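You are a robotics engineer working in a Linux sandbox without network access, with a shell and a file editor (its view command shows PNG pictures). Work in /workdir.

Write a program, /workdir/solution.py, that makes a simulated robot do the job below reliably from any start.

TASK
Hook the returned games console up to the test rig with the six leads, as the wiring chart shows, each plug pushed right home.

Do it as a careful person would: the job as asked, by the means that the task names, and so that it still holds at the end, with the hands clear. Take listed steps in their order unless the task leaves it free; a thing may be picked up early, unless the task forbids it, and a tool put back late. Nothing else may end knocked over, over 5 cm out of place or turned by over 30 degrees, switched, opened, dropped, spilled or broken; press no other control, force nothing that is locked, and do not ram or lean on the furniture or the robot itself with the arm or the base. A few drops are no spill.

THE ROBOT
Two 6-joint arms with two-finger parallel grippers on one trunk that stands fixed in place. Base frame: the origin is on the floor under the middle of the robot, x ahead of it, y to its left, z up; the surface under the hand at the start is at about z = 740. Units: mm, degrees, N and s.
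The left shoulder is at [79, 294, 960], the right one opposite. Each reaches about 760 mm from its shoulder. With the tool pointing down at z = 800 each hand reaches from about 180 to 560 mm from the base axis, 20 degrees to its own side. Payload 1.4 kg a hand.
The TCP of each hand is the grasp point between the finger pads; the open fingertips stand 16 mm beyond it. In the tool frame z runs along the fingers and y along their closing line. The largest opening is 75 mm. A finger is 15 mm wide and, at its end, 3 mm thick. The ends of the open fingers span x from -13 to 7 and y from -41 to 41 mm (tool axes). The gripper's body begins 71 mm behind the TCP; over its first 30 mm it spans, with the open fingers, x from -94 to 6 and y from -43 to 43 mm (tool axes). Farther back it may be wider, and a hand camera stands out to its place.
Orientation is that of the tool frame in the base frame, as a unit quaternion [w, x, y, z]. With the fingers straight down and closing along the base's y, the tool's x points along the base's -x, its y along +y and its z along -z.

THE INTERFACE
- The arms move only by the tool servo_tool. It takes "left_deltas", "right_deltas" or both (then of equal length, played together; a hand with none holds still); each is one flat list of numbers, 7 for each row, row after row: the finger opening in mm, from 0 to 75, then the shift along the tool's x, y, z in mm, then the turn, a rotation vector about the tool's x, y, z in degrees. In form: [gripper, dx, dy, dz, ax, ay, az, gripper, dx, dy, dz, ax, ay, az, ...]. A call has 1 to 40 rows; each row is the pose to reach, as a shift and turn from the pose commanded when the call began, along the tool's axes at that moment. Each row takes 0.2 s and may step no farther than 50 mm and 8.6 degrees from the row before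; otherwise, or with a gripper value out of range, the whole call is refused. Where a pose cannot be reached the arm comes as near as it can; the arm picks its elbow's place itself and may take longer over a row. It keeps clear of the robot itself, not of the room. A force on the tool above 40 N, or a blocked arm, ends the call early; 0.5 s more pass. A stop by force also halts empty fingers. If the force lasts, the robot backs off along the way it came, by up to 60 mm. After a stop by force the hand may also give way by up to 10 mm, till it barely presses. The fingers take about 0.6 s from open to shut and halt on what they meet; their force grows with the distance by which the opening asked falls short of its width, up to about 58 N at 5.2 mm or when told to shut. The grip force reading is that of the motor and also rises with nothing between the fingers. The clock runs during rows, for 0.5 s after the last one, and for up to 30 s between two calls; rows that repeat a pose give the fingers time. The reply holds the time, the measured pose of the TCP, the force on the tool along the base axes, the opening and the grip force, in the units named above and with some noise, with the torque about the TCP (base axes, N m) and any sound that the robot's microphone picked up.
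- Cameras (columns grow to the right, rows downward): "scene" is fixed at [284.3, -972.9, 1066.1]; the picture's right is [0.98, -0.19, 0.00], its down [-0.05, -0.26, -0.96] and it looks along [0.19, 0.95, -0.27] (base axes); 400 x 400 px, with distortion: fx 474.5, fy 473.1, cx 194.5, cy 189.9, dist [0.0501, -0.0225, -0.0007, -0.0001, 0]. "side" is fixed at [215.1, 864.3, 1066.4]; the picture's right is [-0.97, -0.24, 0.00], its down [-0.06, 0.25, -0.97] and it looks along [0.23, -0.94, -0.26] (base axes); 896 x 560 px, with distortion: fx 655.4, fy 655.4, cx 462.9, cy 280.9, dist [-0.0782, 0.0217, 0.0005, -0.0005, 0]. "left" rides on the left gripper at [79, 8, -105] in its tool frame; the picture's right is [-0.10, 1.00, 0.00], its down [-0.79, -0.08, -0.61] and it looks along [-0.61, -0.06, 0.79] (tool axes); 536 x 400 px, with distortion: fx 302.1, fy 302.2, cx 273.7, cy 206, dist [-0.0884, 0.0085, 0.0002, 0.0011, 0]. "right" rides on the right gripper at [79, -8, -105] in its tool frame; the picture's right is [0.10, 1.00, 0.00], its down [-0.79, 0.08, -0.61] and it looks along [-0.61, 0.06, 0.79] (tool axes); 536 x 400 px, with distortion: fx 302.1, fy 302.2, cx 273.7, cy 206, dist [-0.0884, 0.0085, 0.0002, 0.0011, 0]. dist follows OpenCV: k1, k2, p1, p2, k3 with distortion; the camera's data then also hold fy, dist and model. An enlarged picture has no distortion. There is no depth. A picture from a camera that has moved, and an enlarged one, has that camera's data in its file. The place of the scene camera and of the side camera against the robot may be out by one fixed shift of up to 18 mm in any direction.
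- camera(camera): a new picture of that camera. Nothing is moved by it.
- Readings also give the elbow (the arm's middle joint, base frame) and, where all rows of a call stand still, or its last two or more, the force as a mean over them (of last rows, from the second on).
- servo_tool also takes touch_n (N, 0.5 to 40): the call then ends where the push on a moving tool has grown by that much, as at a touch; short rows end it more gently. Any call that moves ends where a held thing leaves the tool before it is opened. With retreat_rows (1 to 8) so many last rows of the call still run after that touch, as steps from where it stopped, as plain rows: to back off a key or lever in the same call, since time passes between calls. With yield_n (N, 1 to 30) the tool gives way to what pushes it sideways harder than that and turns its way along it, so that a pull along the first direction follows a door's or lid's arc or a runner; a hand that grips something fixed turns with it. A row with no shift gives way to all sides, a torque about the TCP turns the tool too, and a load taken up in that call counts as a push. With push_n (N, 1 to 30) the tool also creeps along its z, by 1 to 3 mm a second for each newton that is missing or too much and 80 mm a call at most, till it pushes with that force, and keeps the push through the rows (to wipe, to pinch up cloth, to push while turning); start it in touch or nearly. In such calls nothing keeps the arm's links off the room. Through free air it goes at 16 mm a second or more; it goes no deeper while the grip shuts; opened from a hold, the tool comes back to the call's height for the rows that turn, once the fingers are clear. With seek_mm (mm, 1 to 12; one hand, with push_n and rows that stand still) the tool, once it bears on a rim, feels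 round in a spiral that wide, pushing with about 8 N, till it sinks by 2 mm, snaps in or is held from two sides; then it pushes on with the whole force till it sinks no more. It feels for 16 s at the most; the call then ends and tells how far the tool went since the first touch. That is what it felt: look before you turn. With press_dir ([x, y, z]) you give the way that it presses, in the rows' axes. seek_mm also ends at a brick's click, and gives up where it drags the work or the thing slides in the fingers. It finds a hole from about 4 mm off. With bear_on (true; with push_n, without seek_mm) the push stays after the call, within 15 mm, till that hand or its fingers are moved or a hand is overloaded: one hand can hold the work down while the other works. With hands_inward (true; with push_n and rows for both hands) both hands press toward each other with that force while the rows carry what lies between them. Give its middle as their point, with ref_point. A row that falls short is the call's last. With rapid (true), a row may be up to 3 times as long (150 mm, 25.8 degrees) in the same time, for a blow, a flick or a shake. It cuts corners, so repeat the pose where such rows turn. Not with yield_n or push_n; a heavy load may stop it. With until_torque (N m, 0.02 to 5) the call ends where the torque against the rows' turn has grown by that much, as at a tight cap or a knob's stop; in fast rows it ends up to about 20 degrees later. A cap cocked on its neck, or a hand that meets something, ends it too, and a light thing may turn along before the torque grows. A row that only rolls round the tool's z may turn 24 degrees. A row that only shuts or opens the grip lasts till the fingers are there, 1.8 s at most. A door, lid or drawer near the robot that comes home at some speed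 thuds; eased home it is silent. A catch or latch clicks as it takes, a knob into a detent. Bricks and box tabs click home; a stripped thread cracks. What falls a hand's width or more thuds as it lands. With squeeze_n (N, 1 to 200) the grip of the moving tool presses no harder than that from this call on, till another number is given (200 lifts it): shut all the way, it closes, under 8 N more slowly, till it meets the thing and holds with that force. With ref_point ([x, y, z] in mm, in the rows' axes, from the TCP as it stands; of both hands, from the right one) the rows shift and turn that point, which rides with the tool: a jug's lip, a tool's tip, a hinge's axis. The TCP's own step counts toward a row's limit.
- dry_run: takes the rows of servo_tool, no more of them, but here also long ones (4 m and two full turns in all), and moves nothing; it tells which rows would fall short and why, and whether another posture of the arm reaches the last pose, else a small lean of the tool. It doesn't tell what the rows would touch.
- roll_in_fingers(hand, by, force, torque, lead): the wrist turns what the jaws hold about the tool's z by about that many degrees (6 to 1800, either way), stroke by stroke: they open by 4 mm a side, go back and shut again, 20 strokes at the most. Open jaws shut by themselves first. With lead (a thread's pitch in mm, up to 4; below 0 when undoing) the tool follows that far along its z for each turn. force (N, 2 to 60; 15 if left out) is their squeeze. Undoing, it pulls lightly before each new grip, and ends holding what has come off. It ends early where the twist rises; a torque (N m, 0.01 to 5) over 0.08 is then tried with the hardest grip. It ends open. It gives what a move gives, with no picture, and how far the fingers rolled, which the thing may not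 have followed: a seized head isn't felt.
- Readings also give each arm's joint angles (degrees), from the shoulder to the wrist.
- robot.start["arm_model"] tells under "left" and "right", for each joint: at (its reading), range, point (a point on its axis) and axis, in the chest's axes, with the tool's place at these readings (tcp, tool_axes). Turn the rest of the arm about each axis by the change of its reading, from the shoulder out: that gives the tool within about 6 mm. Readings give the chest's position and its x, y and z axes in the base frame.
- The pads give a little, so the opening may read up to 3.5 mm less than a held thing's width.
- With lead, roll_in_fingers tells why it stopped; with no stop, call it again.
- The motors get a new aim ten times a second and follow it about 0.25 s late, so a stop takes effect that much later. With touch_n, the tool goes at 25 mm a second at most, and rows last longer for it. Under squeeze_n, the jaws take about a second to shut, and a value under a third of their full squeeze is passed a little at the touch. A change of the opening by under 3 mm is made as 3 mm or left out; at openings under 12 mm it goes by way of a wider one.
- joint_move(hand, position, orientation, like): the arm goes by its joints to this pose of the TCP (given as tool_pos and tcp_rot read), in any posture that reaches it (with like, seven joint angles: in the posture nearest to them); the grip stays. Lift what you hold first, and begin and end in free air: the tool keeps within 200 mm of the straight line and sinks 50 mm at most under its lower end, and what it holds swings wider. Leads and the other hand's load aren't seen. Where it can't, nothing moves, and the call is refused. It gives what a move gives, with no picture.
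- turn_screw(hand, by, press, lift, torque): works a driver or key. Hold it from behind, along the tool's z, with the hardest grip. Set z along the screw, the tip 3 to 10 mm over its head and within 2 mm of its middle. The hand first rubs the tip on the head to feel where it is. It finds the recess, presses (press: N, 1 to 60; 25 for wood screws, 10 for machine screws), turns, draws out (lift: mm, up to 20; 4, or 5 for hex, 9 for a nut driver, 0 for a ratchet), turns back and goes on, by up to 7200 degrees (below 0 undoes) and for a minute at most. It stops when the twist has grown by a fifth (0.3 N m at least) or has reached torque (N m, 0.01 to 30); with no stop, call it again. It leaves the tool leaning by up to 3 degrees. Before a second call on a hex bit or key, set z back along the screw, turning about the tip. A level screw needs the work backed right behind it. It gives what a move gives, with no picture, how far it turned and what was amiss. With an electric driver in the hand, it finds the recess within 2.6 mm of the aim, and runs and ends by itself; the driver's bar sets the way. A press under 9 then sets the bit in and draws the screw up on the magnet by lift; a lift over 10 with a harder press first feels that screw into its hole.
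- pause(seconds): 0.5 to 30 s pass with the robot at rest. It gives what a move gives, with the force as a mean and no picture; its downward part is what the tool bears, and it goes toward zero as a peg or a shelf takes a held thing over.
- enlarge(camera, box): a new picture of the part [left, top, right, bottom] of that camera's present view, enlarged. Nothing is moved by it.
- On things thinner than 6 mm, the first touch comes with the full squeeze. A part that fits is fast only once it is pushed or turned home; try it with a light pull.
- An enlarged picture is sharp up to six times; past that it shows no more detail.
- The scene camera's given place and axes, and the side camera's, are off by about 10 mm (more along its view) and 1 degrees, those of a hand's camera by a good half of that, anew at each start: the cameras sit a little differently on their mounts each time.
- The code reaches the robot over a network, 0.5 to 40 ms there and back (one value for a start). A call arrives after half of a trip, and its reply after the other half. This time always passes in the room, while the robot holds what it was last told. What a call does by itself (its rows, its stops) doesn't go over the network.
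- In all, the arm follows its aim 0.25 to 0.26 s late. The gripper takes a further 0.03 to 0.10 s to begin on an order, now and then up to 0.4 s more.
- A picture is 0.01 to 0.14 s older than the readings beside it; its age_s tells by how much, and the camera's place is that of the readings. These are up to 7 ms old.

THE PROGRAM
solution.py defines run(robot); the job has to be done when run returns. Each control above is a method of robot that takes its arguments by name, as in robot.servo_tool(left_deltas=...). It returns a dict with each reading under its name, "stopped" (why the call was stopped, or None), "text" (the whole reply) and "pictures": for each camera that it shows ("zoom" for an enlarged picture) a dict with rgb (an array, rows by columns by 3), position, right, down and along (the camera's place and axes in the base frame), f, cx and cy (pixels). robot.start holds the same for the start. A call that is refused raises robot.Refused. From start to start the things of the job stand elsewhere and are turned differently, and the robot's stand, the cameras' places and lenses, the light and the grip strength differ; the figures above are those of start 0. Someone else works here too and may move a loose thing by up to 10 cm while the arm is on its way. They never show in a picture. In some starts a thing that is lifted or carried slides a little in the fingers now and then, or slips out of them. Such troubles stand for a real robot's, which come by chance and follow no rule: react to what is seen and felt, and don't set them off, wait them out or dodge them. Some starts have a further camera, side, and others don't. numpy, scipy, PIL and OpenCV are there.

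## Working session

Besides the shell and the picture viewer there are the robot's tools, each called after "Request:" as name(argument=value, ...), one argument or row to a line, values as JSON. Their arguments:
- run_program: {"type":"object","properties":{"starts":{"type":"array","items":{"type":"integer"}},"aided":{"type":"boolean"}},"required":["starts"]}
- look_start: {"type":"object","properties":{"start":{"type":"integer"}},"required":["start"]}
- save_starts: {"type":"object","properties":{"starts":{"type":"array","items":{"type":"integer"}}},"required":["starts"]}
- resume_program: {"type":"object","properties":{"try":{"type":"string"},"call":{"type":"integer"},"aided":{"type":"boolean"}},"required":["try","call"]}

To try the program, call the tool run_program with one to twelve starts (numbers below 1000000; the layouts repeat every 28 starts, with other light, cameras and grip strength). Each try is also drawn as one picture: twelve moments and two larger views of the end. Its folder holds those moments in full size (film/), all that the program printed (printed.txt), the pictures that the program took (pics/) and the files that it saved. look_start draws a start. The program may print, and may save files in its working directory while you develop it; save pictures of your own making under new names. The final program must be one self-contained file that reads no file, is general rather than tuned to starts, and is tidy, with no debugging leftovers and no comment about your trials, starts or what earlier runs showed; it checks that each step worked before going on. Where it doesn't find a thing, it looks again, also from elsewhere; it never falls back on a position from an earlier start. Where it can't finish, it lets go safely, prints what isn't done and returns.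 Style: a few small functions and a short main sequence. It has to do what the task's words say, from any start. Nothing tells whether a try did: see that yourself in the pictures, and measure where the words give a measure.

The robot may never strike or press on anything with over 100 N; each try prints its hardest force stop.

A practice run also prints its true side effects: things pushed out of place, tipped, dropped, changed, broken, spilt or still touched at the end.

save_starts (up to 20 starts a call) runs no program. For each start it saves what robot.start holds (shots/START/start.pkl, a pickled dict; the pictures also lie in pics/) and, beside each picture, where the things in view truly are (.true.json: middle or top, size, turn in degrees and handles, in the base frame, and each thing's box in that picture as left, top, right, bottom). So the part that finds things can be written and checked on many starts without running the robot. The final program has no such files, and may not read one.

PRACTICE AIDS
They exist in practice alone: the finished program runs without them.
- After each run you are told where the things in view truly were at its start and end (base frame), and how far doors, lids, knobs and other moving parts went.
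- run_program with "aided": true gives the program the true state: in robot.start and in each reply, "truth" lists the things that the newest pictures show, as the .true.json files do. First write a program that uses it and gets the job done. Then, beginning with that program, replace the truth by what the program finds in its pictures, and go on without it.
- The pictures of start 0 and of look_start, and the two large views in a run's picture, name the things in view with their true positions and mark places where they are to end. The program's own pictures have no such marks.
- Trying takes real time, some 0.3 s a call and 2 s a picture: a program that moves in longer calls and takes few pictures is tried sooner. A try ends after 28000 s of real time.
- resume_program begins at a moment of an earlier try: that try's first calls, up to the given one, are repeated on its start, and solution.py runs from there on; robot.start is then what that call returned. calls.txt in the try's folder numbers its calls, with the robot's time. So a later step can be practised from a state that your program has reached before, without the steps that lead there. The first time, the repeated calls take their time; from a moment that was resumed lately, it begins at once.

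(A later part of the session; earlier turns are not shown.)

```bash
cd /workdir && cat harness.py mk.sh mkt.sh sm.py
```

```text
# ================================================================ dev harness
import sys, pickle, copy, traceback, time as _time
np.set_printoptions(precision=1, suppress=True, linewidth=200)
def _pack(r):
    r = dict(r); r['pictures'] = {k: dict(p, rgb=cv2.imencode('.png', p['rgb'], [cv2.IMWRITE_PNG_COMPRESSION, 1])[1].tobytes()) for k, p in r.get('pictures', {}).items()}
    return r
def _unpack(r):
    r = dict(r); r['pictures'] = {k: dict(p, rgb=cv2.imdecode(np.frombuffer(p['rgb'], np.uint8), 1)) for k, p in r.get('pictures', {}).items()}
    return r
def load_rec(path):
    out = []
    import glob
    for name in sorted(glob.glob(path + '/rec_*.pkl')):
        with open(name, 'rb') as f:
            while True:
                try: out.append(pickle.load(f))
                except EOFError: break
    return out
class EndOfRecord(BaseException): pass
class FakeRefused(Exception): pass
BUDGET = 1700
class Proxy:
    def __init__(self, robot, replay=None, save=True):
        self.r = robot; self.n = 0; self.i = 0; self.old = []; self.truth = {}; self.info = {}; self.t = 0
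        self.Refused = robot.Refused if robot else FakeRefused
        self.f = open('rec_000.pkl', 'wb') if save else None; self.part = 0
        if replay:
            rec = load_rec(replay[0]); self.old = [e for e in rec[1:] if e[0] <= replay[1]]; first = rec[0]; self.start = _unpack(first[3])
        else:
            self.start = robot.start; first = (0, 'start', {}, _pack(robot.start))
        self.put(first)
    def put(self, e):
        if self.f:
            pickle.dump(e, self.f); self.f.flush()
            if self.f.tell() > 25e6: self.f.close(); self.part += 1; self.f = open('rec_%03d.pkl' % self.part, 'wb')
    def __getattr__(self, name):
        def call(**kw):
            if self.i < len(self.old):
                e = self.old[self.i]; self.i += 1; self.n = e[0]
                assert e[1] == name, ('replay differs', e[0], e[1], name)
                self.put(e)
                if isinstance(e[3], str): raise self.Refused(e[3])
                r = _unpack(e[3])
            else:
                if self.r is None: raise EndOfRecord()
                self.n += 1
                if self.n > BUDGET: say('seated? budget'); raise SystemExit
                try: r = getattr(self.r, name)(**kw)
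                except self.Refused as x:
                    self.put((self.n, name, kw, str(x))); print('REFUSED', name, x); raise
                self.put((self.n, name, kw, _pack(r)))
            self.last = r; self.t = r.get('time', self.t)
            return r
        return call
    @property
    def live(self): return self.i >= len(self.old)
_main = run
PX = None
def say(*a):
    print('[%d %.0fs]' % (PX.n, PX.t), *[round(float(x), 2) if isinstance(x, (float, np.floating)) else x for x in a])
def plugs_true(reply, name):
    t = reply.get('truth'); t = t['things'] if isinstance(t, dict) else t or []
    return [(np.array(x['centre']), x.get('yaw', 0) + 90, x.get('tilt')) for x in t if x['name'] == name + ' plug']
def run(robot):
    global PX
    PX = Proxy(robot, globals().get('REPLAY'))
    try: _main(PX)
    except SystemExit: pass
    except Exception: print(traceback.format_exc())
_say = say
_LOG = []
def say(*a):
    line = '[%d %.0fs] ' % (PX.n, PX.t) + ' '.join(str(round(float(x), 2)) if isinstance(x, (float, np.floating)) else str(x) for x in a)
    line = ' '.join(line.replace('array(', '').replace('np.float64', '').split()).replace('[ ', '[')
    _LOG.append(line)
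    if PX.f:
        with open('log.txt', 'a') as f: f.write(line + '\n')
    if not PX.f and globals().get('LOUD') or 'seated' in line: print(line)

class suppress:
    def __init__(self, kind): self.kind = kind
    def __enter__(self): pass
    def __exit__(self, t, v, tb):
        if t and issubclass(t, self.kind):
            say('FAILED', tb.tb_frame.f_code.co_name, v); return True
cat src/[a-y]_*.py > core.py
if [ "$1" = final ]; then cat core.py src/z_main.py | grep -v '# DEV$' > solution.py; exit; fi
cat core.py ${1:-src/z_main.py} harness.py > solution.py
if [ -n "$2" ]; then echo "REPLAY=('/workdir/runs/$2',$3)" >> solution.py; fi
python3 -m py_compile solution.py
# mkt.sh run_dir 'labels not home'
cat src/[a-y]_*.py > core.py
cat core.py src/z_main.py > solution.py
cat >> solution.py <<PY

def run(robot):
    hands = {side: Hand(robot, side) for side in ("left", "right")}
    docks = [Dock(hands[socket.lead.hand], socket) for socket in SOCKETS]
    ends = look_round(hands)
    assert robot.live
    for hand in hands.values():
        hand.read(robot.r.start); hand.aim, hand.aim_known = hand.tool, False
    todo = "$2".split(",")
    for dock in docks: dock.home = dock.socket.label not in todo
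    for job in plan_jobs(docks, ends):
        if not all(dock.home for dock in job.docks): connect(job, range(1, 7))
    say('seated', sum(dock.home for dock in docks))
PY
cat harness.py >> solution.py
echo "REPLAY=('/workdir/runs/$1',50)" >> solution.py
python3 -m py_compile solution.py
"""sm.py run [starts]: one line per job"""
import sys,re,glob
run=int(sys.argv[1]); dirs=[f'runs/{run:03d}_start{s}' for s in sys.argv[2:]] or sorted(glob.glob(f'runs/{run:03d}_start*'),key=lambda d:int(d.split('start')[1]))
for d in dirs:
    out=[];last=None
    for l in open(d+'/log.txt'):
        m=re.match(r'\[(\d+) \d+s\] (.*)',l); n,t=m.groups()
        if t.startswith('=='): w=t.split('[')[0].split()[1:]; out.append(f'|{n} '+(w[0][:3]+'.' if w[0] not in('again','room') else w[0].upper()+'.')+''.join(w[1:])); 
        elif t.startswith('PECK'): out.append('p')
        elif t.startswith('PUSH'): out.append(t.split()[1]+('!' if 'True' in t else ''))
        elif t.startswith('DONE False'): out.append('X')
        elif t.startswith('CROWDED'): out.append('CROWD:'+t[8:22])
        elif t.startswith('FAILED'):
            k='F:'+t.split()[1][:4]+':'+' '.join(t.split()[2:])[:24]
            if out and out[-1].rstrip('+').endswith(k): out[-1]+='+'
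            else: out.append(f'({n}){k}')
        elif 'UNKNOWN' in t: out.append('?'+''.join(t.split()[1:-2]))
        elif t.startswith('seated'): out.append('<'+t+'>')
    print(d[5:],' '.join(out)[:1500],'\n')
```

Request:
run_program(
  starts=[66,67,69,77,86,87,93,95,99,101,107,110],
  aided=true,
)

```text
start 66: the program ran to its end; ended at 1284 s after 951 calls; force stops 0; side effects: none; picture: runs/034_start66/film.png
truly, at the start (base frame, mm): black lead middle [345.0, 245.0, 742.0]; black plug middle [356.0, 454.0, 746.0], turned -3.0 degrees; black plug middle [335.0, 37.0, 746.0], turned 177.0 degrees; red lead middle [492.0, 256.0, 742.0]; red plug middle [499.0, 463.0, 746.0], turned -2.0 degrees; red plug middle [485.0, 48.0, 746.0], turned 178.0 degrees; green lead middle [433.0, 214.0, 743.0]; green plug middle [440.0, 382.0, 746.0], turned -2.0 degrees; green plug middle [426.0, 46.0, 746.0], turned 178.0 degrees; white lead middle [347.0, -212.0, 742.0]; white plug middle [335.0, -49.0, 745.0], turned 4.0 degrees; white plug middle [359.0, -375.0, 745.0], turned -176.0 degrees; blue lead middle [501.0, -290.0, 742.0]; blue plug middle [478.0, -83.0, 745.0], turned 7.0 degrees; blue plug middle [525.0, -497.0, 745.0], turned -173.0 degrees; yellow lead middle [443.0, -263.0, 742.0]
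truly, at the end (base frame, mm): black lead middle [440.0, 270.0, 762.0]; black plug middle [518.0, 417.0, 773.0], turned -90.0 degrees; black plug middle [520.0, 123.0, 774.0], turned -91.0 degrees; red lead middle [422.0, 194.0, 754.0]; red plug middle [517.0, 312.0, 774.0], turned -90.0 degrees; red plug middle [518.0, 77.0, 773.0], turned -92.0 degrees; green lead middle [450.0, 130.0, 765.0]; green plug middle [523.0, 237.0, 774.0], turned -90.0 degrees; green plug middle [524.0, 30.0, 774.0], turned -90.0 degrees; white lead middle [443.0, -113.0, 766.0]; white plug middle [520.0, -17.0, 774.0], turned -87.0 degrees; white plug middle [518.0, -205.0, 775.0], turned -90.0 degrees; blue lead middle [426.0, -181.0, 755.0]; blue plug middle [520.0, -62.0, 773.0], turned -89.0 degrees; blue plug middle [519.0, -305.0, 774.0], turned -90.0 degrees; yellow lead middle [442.0, -258.0, 761.0]
[900 1221s] seated 12
[951 1284s] seated 12

start 67: the program ran to its end; ended at 1264 s after 970 calls; force stops 4, the hardest at 47 N; side effects: none; picture: runs/034_start67/film.png
truly, at the start (base frame, mm): black lead middle [504.0, 122.0, 742.0]; black plug middle [509.0, 331.0, 746.0], turned -1.0 degrees; black plug middle [500.0, -87.0, 746.0], turned 179.0 degrees; red lead middle [486.0, 299.0, 742.0]; red plug middle [484.0, 507.0, 746.0], turned 1.0 degrees; red plug middle [488.0, 92.0, 746.0], turned -179.0 degrees; green lead middle [387.0, 219.0, 743.0]; green plug middle [381.0, 387.0, 746.0], turned 2.0 degrees; green plug middle [392.0, 51.0, 746.0], turned -178.0 degrees; white lead middle [335.0, -178.0, 742.0]; white plug middle [331.0, -15.0, 745.0], turned 1.0 degrees; white plug middle [338.0, -341.0, 745.0], turned -179.0 degrees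; blue lead middle [397.0, -226.0, 742.0]; blue plug middle [456.0, -27.0, 745.0], turned -13.0 degrees; blue plug middle [341.0, -427.0, 745.0], turned 164.0 degrees; yellow lead middle [429.0, -271.0, 744.0]
truly, at the end (base frame, mm): black lead middle [443.0, 272.0, 755.0]; black plug middle [519.0, 417.0, 774.0], turned -90.0 degrees; black plug middle [520.0, 123.0, 774.0], turned -91.0 degrees; red lead middle [423.0, 187.0, 758.0]; red plug middle [517.0, 312.0, 774.0], turned -89.0 degrees; red plug middle [519.0, 76.0, 773.0], turned -90.0 degrees; green lead middle [449.0, 135.0, 763.0]; green plug middle [523.0, 237.0, 774.0], turned -90.0 degrees; green plug middle [524.0, 30.0, 774.0], turned -90.0 degrees; white lead middle [443.0, -113.0, 764.0]; white plug middle [520.0, -17.0, 774.0], turned -87.0 degrees; white plug middle [518.0, -205.0, 774.0], turned -89.0 degrees; blue lead middle [425.0, -181.0, 756.0]; blue plug middle [520.0, -62.0, 774.0], turned -89.0 degrees; blue plug middle [519.0, -305.0, 774.0], turned -91.0 degrees; yellow lead middle [444.0, -258.0, 755.0]
[924 1203s] seated 12
[970 1264s] seated 12

start 69: the program ran to its end; ended at 2546 s after 1700 calls; force stops 0; side effects: none; picture: runs/034_start69/film.png
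truly, at the start (base frame, mm): black lead middle [341.0, 207.0, 742.0]; black plug middle [399.0, 407.0, 746.0], turned -16.0 degrees; black plug middle [281.0, 7.0, 746.0], turned 162.0 degrees; red lead middle [480.0, 252.0, 742.0]; red plug middle [480.0, 460.0, 746.0], turned 0.0 degrees; red plug middle [480.0, 45.0, 746.0], turned -180.0 degrees; green lead middle [445.0, 252.0, 743.0]; green plug middle [445.0, 420.0, 746.0], turned 0.0 degrees; green plug middle [445.0, 84.0, 746.0], turned -180.0 degrees; white lead middle [323.0, -162.0, 744.0]; white plug middle [312.0, 1.0, 746.0], turned 5.0 degrees; white plug middle [321.0, -326.0, 745.0], turned 177.0 degrees; blue lead middle [466.0, -239.0, 742.0]; blue plug middle [444.0, -32.0, 745.0], turned 6.0 degrees; blue plug middle [487.0, -447.0, 745.0], turned -174.0 degrees; yellow lead middle [292.0, -128.0, 742.0]
truly, at the end (base frame, mm): black lead middle [409.0, 276.0, 760.0]; black plug middle [518.0, 417.0, 774.0], turned -89.0 degrees; black plug middle [444.0, 115.0, 774.0], turned -98.0 degrees; red lead middle [388.0, 204.0, 754.0]; red plug middle [517.0, 312.0, 774.0], turned -90.0 degrees; red plug middle [438.0, 69.0, 773.0], turned -97.0 degrees; green lead middle [415.0, 139.0, 766.0]; green plug middle [523.0, 237.0, 774.0], turned -90.0 degrees; green plug middle [439.0, 22.0, 774.0], turned -97.0 degrees; white lead middle [388.0, -205.0, 764.0]; white plug middle [336.0, -236.0, 745.0], turned -2.0 degrees; white plug middle [518.0, -205.0, 774.0], turned -89.0 degrees; blue lead middle [381.0, -191.0, 760.0]; blue plug middle [423.0, -71.0, 773.0], turned -91.0 degrees; blue plug middle [518.0, -303.0, 774.0], turned -94.0 degrees; yellow lead middle [412.0, -259.0, 760.0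]
[982 1334s] seated 11
[1295 1873s] seated 11
[1621 2431s] seated 11
[1701 2546s] seated? budget

start 77: the program ran to its end; ended at 1310 s after 960 calls; force stops 1, the hardest at 40 N; side effects: none; picture: runs/034_start77/film.png
truly, at the start (base frame, mm): black lead middle [377.0, 158.0, 742.0]; black plug middle [371.0, 367.0, 746.0], turned 5.0 degrees; black plug middle [367.0, -51.0, 746.0], turned 176.0 degrees; red lead middle [491.0, 256.0, 742.0]; red plug middle [495.0, 463.0, 746.0], turned -1.0 degrees; red plug middle [486.0, 48.0, 746.0], turned 179.0 degrees; green lead middle [416.0, 291.0, 743.0]; green plug middle [387.0, 456.0, 746.0], turned 10.0 degrees; green plug middle [446.0, 125.0, 746.0], turned -170.0 degrees; white lead middle [450.0, -188.0, 742.0]; white plug middle [445.0, -25.0, 745.0], turned 2.0 degrees; white plug middle [455.0, -351.0, 745.0], turned -178.0 degrees; blue lead middle [500.0, -254.0, 742.0]; blue plug middle [508.0, -46.0, 745.0], turned -2.0 degrees; blue plug middle [491.0, -462.0, 745.0], turned 178.0 degrees; yellow lead middle [365.0, -181.0, 742.0]
truly, at the end (base frame, mm): black lead middle [440.0, 270.0, 759.0]; black plug middle [519.0, 417.0, 774.0], turned -90.0 degrees; black plug middle [520.0, 123.0, 774.0], turned -92.0 degrees; red lead middle [437.0, 201.0, 755.0]; red plug middle [517.0, 312.0, 774.0], turned -90.0 degrees; red plug middle [519.0, 76.0, 773.0], turned -89.0 degrees; green lead middle [449.0, 137.0, 762.0]; green plug middle [523.0, 237.0, 774.0], turned -90.0 degrees; green plug middle [524.0, 31.0, 774.0], turned -91.0 degrees; white lead middle [442.0, -116.0, 761.0]; white plug middle [518.0, -18.0, 773.0], turned -84.0 degrees; white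 plug middle [518.0, -205.0, 774.0], turned -91.0 degrees; blue lead middle [426.0, -183.0, 754.0]; blue plug middle [520.0, -62.0, 774.0], turned -89.0 degrees; blue plug middle [518.0, -305.0, 774.0], turned -90.0 degrees; yellow lead middle [442.0, -259.0, 763.0]
[912 1248s] seated 12
[960 1310s] seated 12

start 86: the program ran to its end; ended at 1184 s after 899 calls; force stops 0; side effects: none; picture: runs/034_start86/film.png
truly, at the start (base frame, mm): black lead middle [381.0, 168.0, 742.0]; black plug middle [348.0, 375.0, 746.0], turned 9.0 degrees; black plug middle [413.0, -38.0, 746.0], turned -171.0 degrees; red lead middle [488.0, 165.0, 742.0]; red plug middle [495.0, 373.0, 746.0], turned -2.0 degrees; red plug middle [480.0, -42.0, 746.0], turned 178.0 degrees; green lead middle [336.0, 98.0, 743.0]; green plug middle [323.0, 265.0, 746.0], turned 6.0 degrees; green plug middle [334.0, -70.0, 746.0], turned 176.0 degrees; white lead middle [445.0, -338.0, 742.0]; white plug middle [445.0, -174.0, 745.0], turned 0.0 degrees; white plug middle [445.0, -501.0, 745.0], turned -180.0 degrees; blue lead middle [495.0, -358.0, 742.0]; blue plug middle [486.0, -150.0, 745.0], turned 3.0 degrees; blue plug middle [505.0, -567.0, 745.0], turned -177.0 degrees; yellow lead middle [354.0, -326.0, 742.0]
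truly, at the end (base frame, mm): black lead middle [442.0, 167.0, 761.0]; black plug middle [518.0, 317.0, 774.0], turned -89.0 degrees; black plug middle [520.0, 18.0, 774.0], turned -91.0 degrees; red lead middle [423.0, 87.0, 754.0]; red plug middle [517.0, 211.0, 773.0], turned -87.0 degrees; red plug middle [519.0, -28.0, 773.0], turned -90.0 degrees; green lead middle [450.0, 33.0, 766.0]; green plug middle [523.0, 137.0, 774.0], turned -90.0 degrees; green plug middle [524.0, -74.0, 774.0], turned -90.0 degrees; white lead middle [443.0, -214.0, 761.0]; white plug middle [520.0, -120.0, 774.0], turned -89.0 degrees; white plug middle [519.0, -305.0, 774.0], turned -90.0 degrees; blue lead middle [425.0, -286.0, 754.0]; blue plug middle [520.0, -166.0, 774.0], turned -90.0 degrees; blue plug middle [518.0, -405.0, 774.0], turned -90.0 degrees; yellow lead middle [440.0, -360.0, 762.0]
[847 1115s] seated 12
[899 1184s] seated 12

start 87: the program ran to its end; ended at 1399 s after 1004 calls; force stops 0; side effects: none; picture: runs/034_start87/film.png
truly, at the start (base frame, mm): black lead middle [360.0, 193.0, 742.0]; black plug middle [358.0, 402.0, 746.0], turned 1.0 degrees; black plug middle [362.0, -16.0, 746.0], turned -179.0 degrees; red lead middle [469.0, 283.0, 742.0]; red plug middle [460.0, 490.0, 746.0], turned 2.0 degrees; red plug middle [478.0, 75.0, 746.0], turned -178.0 degrees; green lead middle [441.0, 241.0, 743.0]; green plug middle [454.0, 408.0, 746.0], turned -5.0 degrees; green plug middle [427.0, 73.0, 746.0], turned 175.0 degrees; white lead middle [445.0, -238.0, 742.0]; white plug middle [445.0, -75.0, 745.0], turned 0.0 degrees; white plug middle [445.0, -401.0, 745.0], turned 180.0 degrees; blue lead middle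 [485.0, -212.0, 742.0]; blue plug middle [479.0, -4.0, 745.0], turned 2.0 degrees; blue plug middle [492.0, -420.0, 745.0], turned -178.0 degrees; yellow lead middle [322.0, -178.0, 742.0]
truly, at the end (base frame, mm): black lead middle [440.0, 272.0, 762.0]; black plug middle [519.0, 417.0, 774.0], turned -89.0 degrees; black plug middle [520.0, 123.0, 774.0], turned -91.0 degrees; red lead middle [423.0, 195.0, 754.0]; red plug middle [517.0, 312.0, 774.0], turned -90.0 degrees; red plug middle [519.0, 77.0, 774.0], turned -90.0 degrees; green lead middle [449.0, 135.0, 762.0]; green plug middle [523.0, 237.0, 774.0], turned -90.0 degrees; green plug middle [524.0, 31.0, 774.0], turned -90.0 degrees; white lead middle [443.0, -114.0, 760.0]; white plug middle [519.0, -17.0, 773.0], turned -86.0 degrees; white plug middle [518.0, -205.0, 774.0], turned -90.0 degrees; blue lead middle [426.0, -181.0, 755.0]; blue plug middle [520.0, -62.0, 774.0], turned -89.0 degrees; blue plug middle [518.0, -305.0, 774.0], turned -90.0 degrees; yellow lead middle [442.0, -258.0, 763.0]
[956 1341s] seated 12
[1004 1399s] seated 12

start 93: the program ran to its end; ended at 2123 s after 1648 calls; force stops 0; side effects: none; picture: runs/034_start93/film.png
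truly, at the start (base frame, mm): black lead middle [349.0, 215.0, 742.0]; black plug middle [400.0, 417.0, 746.0], turned -16.0 degrees; black plug middle [305.0, 11.0, 746.0], turned 167.0 degrees; red lead middle [507.0, 195.0, 742.0]; red plug middle [506.0, 403.0, 746.0], turned 0.0 degrees; red plug middle [507.0, -12.0, 746.0], turned -180.0 degrees; green lead middle [366.0, 176.0, 744.0]; green plug middle [335.0, 341.0, 747.0], turned 18.0 degrees; green plug middle [373.0, 9.0, 746.0], turned -178.0 degrees; white lead middle [351.0, -226.0, 742.0]; white plug middle [354.0, -63.0, 745.0], turned -1.0 degrees; white plug middle [348.0, -390.0, 745.0], turned 179.0 degrees; blue lead middle [403.0, -286.0, 744.0]; blue plug middle [453.0, -86.0, 745.0], turned -20.0 degrees; blue plug middle [357.0, -488.0, 745.0], turned 165.0 degrees; yellow lead middle [404.0, -283.0, 743.0]
truly, at the end (base frame, mm): black lead middle [441.0, 218.0, 760.0]; black plug middle [518.0, 367.0, 775.0], turned -89.0 degrees; black plug middle [520.0, 72.0, 774.0], turned -91.0 degrees; red lead middle [430.0, 134.0, 749.0]; red plug middle [517.0, 262.0, 774.0], turned -90.0 degrees; red plug middle [513.0, -26.0, 746.0], turned -132.0 degrees; green lead middle [450.0, 86.0, 761.0]; green plug middle [523.0, 187.0, 774.0], turned -90.0 degrees; green plug middle [524.0, -20.0, 774.0], turned -90.0 degrees; white lead middle [444.0, -162.0, 761.0]; white plug middle [520.0, -67.0, 774.0], turned -89.0 degrees; white plug middle [518.0, -255.0, 774.0], turned -90.0 degrees; blue lead middle [426.0, -232.0, 755.0]; blue plug middle [520.0, -113.0, 773.0], turned -90.0 degrees; blue plug middle [518.0, -355.0, 774.0], turned -90.0 degrees; yellow lead middle [442.0, -306.0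, 759.0]
[960 1274s] seated 10
[1213 1590s] seated 11
[1429 1856s] seated 11
[1648 2123s] seated 11
Not done: the red plug isn't home in VIDEO.

start 95: the program ran to its end; ended at 1359 s after 1027 calls; force stops 0; side effects: none; picture: runs/034_start95/film.png
truly, at the start (base frame, mm): black lead middle [504.0, 122.0, 742.0]; black plug middle [509.0, 330.0, 746.0], turned -1.0 degrees; black plug middle [500.0, -87.0, 746.0], turned 179.0 degrees; red lead middle [486.0, 299.0, 742.0]; red plug middle [484.0, 507.0, 746.0], turned 1.0 degrees; red plug middle [488.0, 92.0, 746.0], turned -179.0 degrees; green lead middle [387.0, 219.0, 743.0]; green plug middle [382.0, 387.0, 746.0], turned 2.0 degrees; green plug middle [392.0, 51.0, 746.0], turned -178.0 degrees; white lead middle [335.0, -178.0, 742.0]; white plug middle [331.0, -15.0, 745.0], turned 1.0 degrees; white plug middle [338.0, -342.0, 745.0], turned -179.0 degrees; blue lead middle [397.0, -227.0, 742.0]; blue plug middle [456.0, -27.0, 745.0], turned -13.0 degrees; blue plug middle [341.0, -427.0, 745.0], turned 164.0 degrees; yellow lead middle [429.0, -271.0, 744.0]
truly, at the end (base frame, mm): black lead middle [442.0, 277.0, 756.0]; black plug middle [518.0, 416.0, 773.0], turned -88.0 degrees; black plug middle [520.0, 123.0, 773.0], turned -92.0 degrees; red lead middle [423.0, 195.0, 755.0]; red plug middle [517.0, 312.0, 774.0], turned -90.0 degrees; red plug middle [519.0, 76.0, 774.0], turned -90.0 degrees; green lead middle [449.0, 134.0, 764.0]; green plug middle [523.0, 237.0, 774.0], turned -90.0 degrees; green plug middle [524.0, 30.0, 774.0], turned -91.0 degrees; white lead middle [443.0, -113.0, 766.0]; white plug middle [520.0, -17.0, 774.0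], turned -88.0 degrees; white plug middle [518.0, -205.0, 775.0], turned -89.0 degrees; blue lead middle [425.0, -182.0, 756.0]; blue plug middle [520.0, -63.0, 774.0], turned -88.0 degrees; blue plug middle [518.0, -305.0, 774.0], turned -90.0 degrees; yellow lead middle [444.0, -258.0, 755.0]
[985 1304s] seated 12
[1027 1359s] seated 12

start 99: the program ran to its end; ended at 1100 s after 860 calls; force stops 0; side effects: none; picture: runs/034_start99/film.png
truly, at the start (base frame, mm): black lead middle [393.0, 211.0, 742.0]; black plug middle [375.0, 419.0, 746.0], turned 5.0 degrees; black plug middle [411.0, 3.0, 746.0], turned -175.0 degrees; red lead middle [497.0, 243.0, 742.0]; red plug middle [492.0, 450.0, 746.0], turned 1.0 degrees; red plug middle [502.0, 35.0, 746.0], turned -179.0 degrees; green lead middle [360.0, 142.0, 743.0]; green plug middle [345.0, 309.0, 746.0], turned 5.0 degrees; green plug middle [374.0, -25.0, 746.0], turned -175.0 degrees; white lead middle [331.0, -238.0, 742.0]; white plug middle [321.0, -75.0, 745.0], turned 4.0 degrees; white plug middle [341.0, -401.0, 745.0], turned -176.0 degrees; blue lead middle [468.0, -283.0, 742.0]; blue plug middle [455.0, -75.0, 745.0], turned 4.0 degrees; blue plug middle [482.0, -491.0, 745.0], turned -176.0 degrees; yellow lead middle [417.0, -324.0, 742.0]
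truly, at the end (base frame, mm): black lead middle [437.0, 225.0, 759.0]; black plug middle [519.0, 367.0, 773.0], turned -89.0 degrees; black plug middle [520.0, 80.0, 774.0], turned -92.0 degrees; red lead middle [422.0, 145.0, 754.0]; red plug middle [517.0, 262.0, 774.0], turned -90.0 degrees; red plug middle [519.0, 34.0, 773.0], turned -90.0 degrees; green lead middle [446.0, 89.0, 765.0]; green plug middle [521.0, 187.0, 774.0], turned -90.0 degrees; green plug middle [524.0, -12.0, 774.0], turned -90.0 degrees; white lead middle [445.0, -159.0, 765.0]; white plug middle [520.0, -59.0, 774.0], turned -88.0 degrees; white plug middle [518.0, -255.0, 774.0], turned -89.0 degrees; blue lead middle [428.0, -227.0, 754.0]; blue plug middle [520.0, -104.0, 774.0], turned -89.0 degrees; blue plug middle [518.0, -355.0, 774.0], turned -91.0 degrees; yellow lead middle [445.0, -303.0, 762.0]
[814 1044s] seated 12
[860 1100s] seated 12

start 101: the program ran to its end; ended at 2019 s after 1496 calls; force stops 0; side effects: none; picture: runs/034_start101/film.png
truly, at the start (base frame, mm): black lead middle [380.0, 52.0, 742.0]; black plug middle [409.0, 259.0, 746.0], turned -8.0 degrees; black plug middle [349.0, -154.0, 746.0], turned 171.0 degrees; red lead middle [496.0, 138.0, 742.0]; red plug middle [490.0, 346.0, 746.0], turned 2.0 degrees; red plug middle [502.0, -69.0, 746.0], turned -178.0 degrees; green lead middle [367.0, 96.0, 743.0]; green plug middle [370.0, 264.0, 746.0], turned 0.0 degrees; green plug middle [360.0, -72.0, 749.0], turned 178.0 degrees; white lead middle [444.0, -370.0, 742.0]; white plug middle [446.0, -206.0, 745.0], turned -1.0 degrees; white plug middle [443.0, -533.0, 745.0], turned 179.0 degrees; blue lead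 middle [495.0, -382.0, 742.0]; blue plug middle [505.0, -174.0, 745.0], turned -3.0 degrees; blue plug middle [484.0, -590.0, 745.0], turned 177.0 degrees; yellow lead middle [420.0, -315.0, 742.0]
truly, at the end (base frame, mm): black lead middle [440.0, 120.0, 762.0]; black plug middle [519.0, 267.0, 774.0], turned -89.0 degrees; black plug middle [520.0, -28.0, 774.0], turned -90.0 degrees; red lead middle [423.0, 41.0, 754.0]; red plug middle [517.0, 161.0, 774.0], turned -88.0 degrees; red plug middle [519.0, -74.0, 773.0], turned -90.0 degrees; green lead middle [449.0, -16.0, 764.0]; green plug middle [523.0, 87.0, 774.0], turned -90.0 degrees; green plug middle [524.0, -120.0, 774.0], turned -91.0 degrees; white lead middle [485.0, -272.0, 773.0]; white plug middle [519.0, -168.0, 774.0], turned -86.0 degrees; white plug middle [518.0, -356.0, 773.0], turned -86.0 degrees; blue lead middle [429.0, -327.0, 751.0]; blue plug middle [519.0, -211.0, 773.0], turned -92.0 degrees; blue plug middle [518.0, -456.0, 773.0], turned -87.0 degrees; yellow lead middle [445.0, -411.0, 763.0]
[1346 1828s] seated 11
[1454 1964s] seated 12
[1496 2019s] seated 12

start 107: the program ran to its end; ended at 1119 s after 867 calls; force stops 0; side effects: none; picture: runs/034_start107/film.png
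truly, at the start (base frame, mm): black lead middle [332.0, 192.0, 742.0]; black plug middle [379.0, 395.0, 746.0], turned -13.0 degrees; black plug middle [285.0, -12.0, 746.0], turned 167.0 degrees; red lead middle [477.0, 202.0, 742.0]; red plug middle [477.0, 410.0, 746.0], turned 0.0 degrees; red plug middle [476.0, -5.0, 746.0], turned 180.0 degrees; green lead middle [433.0, 197.0, 743.0]; green plug middle [429.0, 365.0, 746.0], turned 1.0 degrees; green plug middle [437.0, 29.0, 746.0], turned -179.0 degrees; white lead middle [440.0, -267.0, 742.0]; white plug middle [444.0, -104.0, 745.0], turned -1.0 degrees; white plug middle [436.0, -431.0, 745.0], turned 179.0 degrees; blue lead middle [493.0, -336.0, 742.0]; blue plug middle [482.0, -128.0, 745.0], turned 3.0 degrees; blue plug middle [504.0, -544.0, 745.0], turned -177.0 degrees; yellow lead middle [329.0, -219.0, 742.0]
truly, at the end (base frame, mm): black lead middle [441.0, 219.0, 762.0]; black plug middle [518.0, 367.0, 773.0], turned -90.0 degrees; black plug middle [520.0, 68.0, 774.0], turned -92.0 degrees; red lead middle [424.0, 143.0, 754.0]; red plug middle [517.0, 262.0, 774.0], turned -90.0 degrees; red plug middle [519.0, 21.0, 773.0], turned -90.0 degrees; green lead middle [450.0, 83.0, 763.0]; green plug middle [523.0, 187.0, 774.0], turned -90.0 degrees; green plug middle [524.0, -24.0, 774.0], turned -90.0 degrees; white lead middle [443.0, -166.0, 761.0]; white plug middle [520.0, -71.0, 774.0], turned -88.0 degrees; white plug middle [519.0, -255.0, 774.0], turned -90.0 degrees; blue lead middle [424.0, -235.0, 754.0]; blue plug middle [520.0, -116.0, 774.0], turned -90.0 degrees; blue plug middle [518.0, -354.0, 774.0], turned -91.0 degrees; yellow lead middle [440.0, -310.0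, 763.0]
[816 1058s] seated 12
[867 1119s] seated 12

start 110: the program ran to its end; ended at 1717 s after 1220 calls; force stops 1, the hardest at 40 N; side effects: none; picture: runs/034_start110/film.png
truly, at the start (base frame, mm): black lead middle [306.0, 84.0, 742.0]; black plug middle [327.0, 291.0, 746.0], turned -6.0 degrees; black plug middle [286.0, -124.0, 746.0], turned 174.0 degrees; red lead middle [480.0, 152.0, 742.0]; red plug middle [480.0, 360.0, 746.0], turned 0.0 degrees; red plug middle [480.0, -55.0, 746.0], turned -180.0 degrees; green lead middle [439.0, 173.0, 743.0]; green plug middle [445.0, 341.0, 746.0], turned -2.0 degrees; green plug middle [432.0, 5.0, 746.0], turned 178.0 degrees; white lead middle [388.0, -311.0, 742.0]; white plug middle [340.0, -154.0, 745.0], turned 13.0 degrees; white plug middle [434.0, -468.0, 745.0], turned -168.0 degrees; blue lead middle [472.0, -363.0, 742.0]; blue plug middle [474.0, -154.0, 745.0], turned 0.0 degrees; blue plug middle [471.0, -571.0, 745.0], turned 180.0 degrees; yellow lead middle [366.0, -346.0, 744.0]
truly, at the end (base frame, mm): black lead middle [436.0, 177.0, 761.0]; black plug middle [518.0, 317.0, 774.0], turned -89.0 degrees; black plug middle [516.0, 30.0, 774.0], turned -90.0 degrees; red lead middle [420.0, 95.0, 755.0]; red plug middle [517.0, 212.0, 774.0], turned -90.0 degrees; red plug middle [515.0, -17.0, 774.0], turned -90.0 degrees; green lead middle [449.0, 37.0, 763.0]; green plug middle [523.0, 137.0, 774.0], turned -90.0 degrees; green plug middle [521.0, -63.0, 774.0], turned -89.0 degrees; white lead middle [486.0, -206.0, 778.0]; white plug middle [516.0, -111.0, 774.0], turned -85.0 degrees; white plug middle [518.0, -305.0, 773.0], turned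 -88.0 degrees; blue lead middle [425.0, -281.0, 756.0]; blue plug middle [518.0, -156.0, 774.0], turned -85.0 degrees; blue plug middle [519.0, -405.0, 774.0], turned -90.0 degrees; yellow lead middle [449.0, -358.0, 766.0]
[1172 1657s] seated 12
[1220 1717s] seated 12
```

```bash
cd /workdir && python3 sm.py 34
```

```text
034_start66 |52 ROOM.red |89 gre.AUDIO p 15 21! |150 gre.AUDIOIN p 15! |216 red.VIDEO p 15 p 15! |301 red.VIDEOIN p 15! |377 bla.DCIN p 15 21! |448 bla.DCOUT p 15! |511 blu.USB2 p 15 21! |571 blu.STICK p 15! |636 yel.NET p 15 21! |704 yel.NETIN p 15 21! |773 whi.USB1 p 15 21! |843 whi.DRIVE p p 15! <seated 12> ?AUDIO <seated 12> 

034_start67 |50 ROOM.black |88 red.VIDEO p 15! |144 red.VIDEOIN CROWD:something is i |185 red.VIDEOIN p 15 21 27! |261 bla.DCOUT p 15 21 27 33 39 X |336 AGAIN.DCOUT7.24 15! |370 bla.DCIN p 15! |437 gre.AUDIO p 15! |496 gre.AUDIOIN p 15! |560 yel.NET p 15! |617 yel.NETIN p 15! |684 blu.USB2 p 15! |741 blu.STICK p 15! |811 whi.USB1 p 15 21 27! |882 whi.DRIVE p 15! <seated 12> <seated 12> 

034_start69 |50 ROOM.red |87 gre.AUDIO p 15 21! |147 gre.AUDIOIN p 15! |222 red.VIDEO p 15! |281 red.VIDEOIN p p 15! |364 bla.DCOUT p 15! |430 bla.DCIN p 15! |495 blu.USB2 p 15 21! |559 blu.STICK p 15! |630 yel.NETIN p 15! |696 yel.NET p 15! |767 whi.DRIVE p 15 21! (840)F:find:no plug is seen there+ (846)F:find:what lies there isn't th+ (849)F:conn:no loose plug is to be s (870)F:find:no plug is seen there++ (879)F:find:what lies there isn't th (879)F:conn:no loose plug is to be s (900)F:find:no plug is seen there+++ (909)F:conn:no loose plug is to be s (930)F:find:no plug is seen there+++ (939)F:conn:no loose plug is to be s (960)F:find:no plug is seen there |965 whi.USB1 CROWD:there is no ro <seated 11> |1040 whi.USB1 CROWD:there is no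 ro ?USB1 |1093 whi.USB1 CROWD:there is no ro ?USB1 |1144 whi.USB1 CROWD:there is no ro ?USB1 (1192)F:find:no plug is seen there |1197 whi.USB1 CROWD:there is no ro ?USB1 (1246)F:find:no plug is seen there+++ (1255)F:conn:no loose plug is to be s ?USB1 |1291 whi.USB1 (1293)F:conn:no plug is seen there <seated 11> ?AUDIO ?VIDEO ?DCIN ?USB2 ?NET ?USB1 |1381 whi.USB1 CROWD:there is no ro (1389)F:conn:no plug is seen there ?USB1 |1426 whi.USB1 CROWD:there is no ro ?USB1 |1477 whi.USB1 CROWD:there is no ro ?USB1 (1525)F:find:what lies there isn't th (1528)F:find:no plug is seen there+ (1534)F:find:what lies there isn't th (1534)F:conn:no loose plug is to be s ?USB1 (1568)F:find:what lies there isn't th (1571)F:find:no plug is seen there++ (1577)F:conn:no loose 

034_start77 |73 red.VIDEO p 15! |128 red.VIDEOIN p p 15! |210 gre.AUDIO p 15! |276 gre.AUDIOIN p 15 21! (340)F:find:what lies there isn't th |345 bla.DCIN p 15! |404 bla.DCOUT p 15! |468 whi.USB1 p 15 p 15 21 27! |562 whi.DRIVE p 15 p p 15 p 15! |683 blu.USB2 p 15 21! |744 blu.STICK p 15 21! |807 yel.NETIN p 15! |862 yel.NET p 15 21! <seated 12> <seated 12> 

034_start86 |73 red.VIDEO p 15 21! |129 red.VIDEOIN p 15 21! |196 bla.DCIN p 15! |252 bla.DCOUT p 15 21! |320 gre.AUDIOIN p 15 21! |382 gre.AUDIO p 15! |455 whi.USB1 p 15 21! |516 whi.DRIVE p p 15 21! |600 blu.USB2 p 15 21 27! |670 blu.STICK p 15! |729 yel.NET p 15! |789 yel.NETIN p p 15! <seated 12> <seated 12> 

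034_start87 |50 ROOM.blue |89 whi.USB1 p p 15 21! |178 whi.DRIVE p 15 21! |255 blu.USB2 p 15! |326 blu.STICK p 15! |386 gre.AUDIO p 15! |456 gre.AUDIOIN p 15! |521 red.VIDEO p p 15 21! |614 red.VIDEOIN p 15 21 27! |690 bla.DCOUT p 15! |750 bla.DCIN p 15 21! |834 yel.NETIN p 15 21! |899 yel.NET p 15 21! ?NET <seated 12> <seated 12> 

034_start93 |73 red.VIDEO CROWD:the plug isn't (91)F:conn:something is in the fing |115 red.VIDEO CROWD:there is no ro (119)F:conn:what lies there isn't th |142 red.VIDEO CROWD:there is no ro (152)F:conn:no plug is seen there (174)F:find:what lies there isn't th |179 red.VIDEOIN CROWD:there is no ro |217 red.VIDEO CROWD:there is no ro (229)F:conn:something is in the fing |253 red.VIDEO CROWD:there is no ro |293 gre.AUDIOIN p 15 21! |354 gre.AUDIO p 15 21! |433 bla.DCIN p 15! |496 bla.DCOUT p 15 21! |562 blu.USB2 p 15 p 15! |644 blu.STICK p 15! |704 whi.USB1 p 15 21! |773 whi.DRIVE p 15! |836 yel.NET p 15! |891 yel.NETIN p 15 p 15! <seated 10> (981)F:find:what lies there isn't th |986 red.VIDEOIN p 15 21! (1045)F:find:no plug is seen there+ (1051)F:find:what lies there isn't th+ (1054)F:conn:no loose plug is to be s (1075)F:find:no plug is seen there (1078)F:find:what lies there isn't th (1081)F:find:no plug is seen there+ (1084)F:conn:no loose plug is to be s (1105)F:find:what lies there isn't th (1110)F:find:no plug is seen there (1114)F:find:what lies there isn't th (1117)F:find:no plug is seen there (1117)F:conn:no loose plug is to be s (1138)F:find:no plug is seen there++ (1147)F:find:what lies there isn't th (1147)F:conn:no loose plug is to be s (1168)F:find:no plug is seen there+++ (1177)F:conn:no loose plug is to be s <seated 11> (1234)F:find:no plug is seen there+ (1240)F:find:what lies there isn't th (1243)F:find:no plug is seen there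 (1243)F:conn:no loose plug is to be s (1264) 

034_start95 |50 ROOM.red |88 bla.DCOUT p 15! |146 bla.DCIN p 15! |213 gre.AUDIO p 15! |277 gre.AUDIOIN p 15! |338 red.VIDEO p 15 21! |402 red.VIDEOIN CROWD:something is i |444 red.VIDEOIN CROWD:something is i |486 red.VIDEOIN CROWD:something is i |527 red.VIDEOIN p 15 21 27! |609 yel.NET p 15! |666 yel.NETIN p 15 21! |734 blu.USB2 p 15 21! |798 blu.STICK p 15 21! |863 whi.USB1 p 15! |926 whi.DRIVE p 15 21 27! <seated 12> <seated 12> 

034_start99 |50 ROOM.yellow |87 blu.USB2 p 15 21! |152 blu.STICK p p 15! |234 red.VIDEO p 15! |290 red.VIDEOIN p 15 21! |356 bla.DCIN p 15! |412 bla.DCOUT p 15! |473 gre.AUDIO p 15! |527 gre.AUDIOIN p 15! |590 yel.NET p 15! |642 yel.NETIN p 15! |702 whi.USB1 p 15! |756 whi.DRIVE p p 15! <seated 12> <seated 12> 

034_start101 |50 ROOM.blue |87 red.VIDEO p 15! |146 red.VIDEOIN p 15! |210 bla.DCOUT p 15! (259)F:find:what lies there isn't th+ (265)F:find:no plug is seen there+ (268)F:conn:no loose plug is to be s (289)F:find:what lies there isn't th (292)F:find:no plug is seen there (295)F:find:what lies there isn't th (298)F:find:no plug is seen there (298)F:conn:no loose plug is to be s (319)F:find:what lies there isn't th (322)F:find:no plug is seen there+ (328)F:find:what lies there isn't th (328)F:conn:no loose plug is to be s (349)F:find:what lies there isn't th+ (355)F:find:no plug is seen there+ (358)F:conn:no loose plug is to be s (379)F:find:what lies there isn't th (382)F:find:no plug is seen there (385)F:find:what lies there isn't th (388)F:find:no plug is seen there (388)F:conn:no loose plug is to be s |412 whi.USB1 p 15 21! |473 whi.DRIVE p 15! |539 blu.USB2 p 15! (595)F:find:no plug is seen there |600 blu.STICK (607)F:serv:the arm was stopped X |634 blu.STICK p 15! |698 yel.NETIN CROWD:something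 is i |741 yel.NETIN p 15! |794 yel.NET (815)F:serv:the hand is held back X |842 yel.NET p 15 p p p 15 p p 15 X ?NET |1004 yel.NET p 15 21 p 15 p 15! |1129 gre.AUDIO CROWD:something is i |1171 gre.AUDIO p 15! |1229 gre.AUDIOIN CROWD:there is no ro |1266 gre.AUDIOIN CROWD:there is no ro |1303 gre.AUDIOIN p 15 21! <seated 11> |1376 bla.DCIN p 15 21! <seated 12> <seated 12> 

034_start107 |50 ROOM.red |87 gre.AUDIO p 15! |154 gre.AUDIOIN p 15 21! |219 red.VIDEO p 15! |277 red.VIDEOIN p 15! |346 bla.DCIN p 15! |406 bla.DCOUT p 15! |473 whi.USB1 p 15 21! |531 whi.DRIVE p 15! |596 blu.USB2 p 15 21! |659 blu.STICK p 15! |717 yel.NETIN p 15! |777 yel.NET p 15! <seated 12> <seated 12> 

034_start110 |50 ROOM.red |64 ROOM.yellow |101 gre.AUDIO p 15! |157 gre.AUDIOIN p 15! |224 red.VIDEO CROWD:something is i |268 red.VIDEO CROWD:something is i |309 red.VIDEO p 15! |375 red.VIDEOIN p 15! |445 bla.DCOUT p 15! |505 bla.DCIN p 15! |568 whi.USB1 p p 15 21! |661 whi.DRIVE p 15! (728)F:find:what lies there isn't th |733 yel.NETIN p 15 21! |795 yel.NET (806)F:serv:the hand is held back X |833 yel.NET (844)F:serv:the hand is held back X |871 yel.NET p p 15 (943)F:serv:the hand is held back X |970 yel.NET p 15 21 27 33! |1054 blu.USB2 p 15 21 27! |1126 blu.STICK p 15! <seated 12> <seated 12> 
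```

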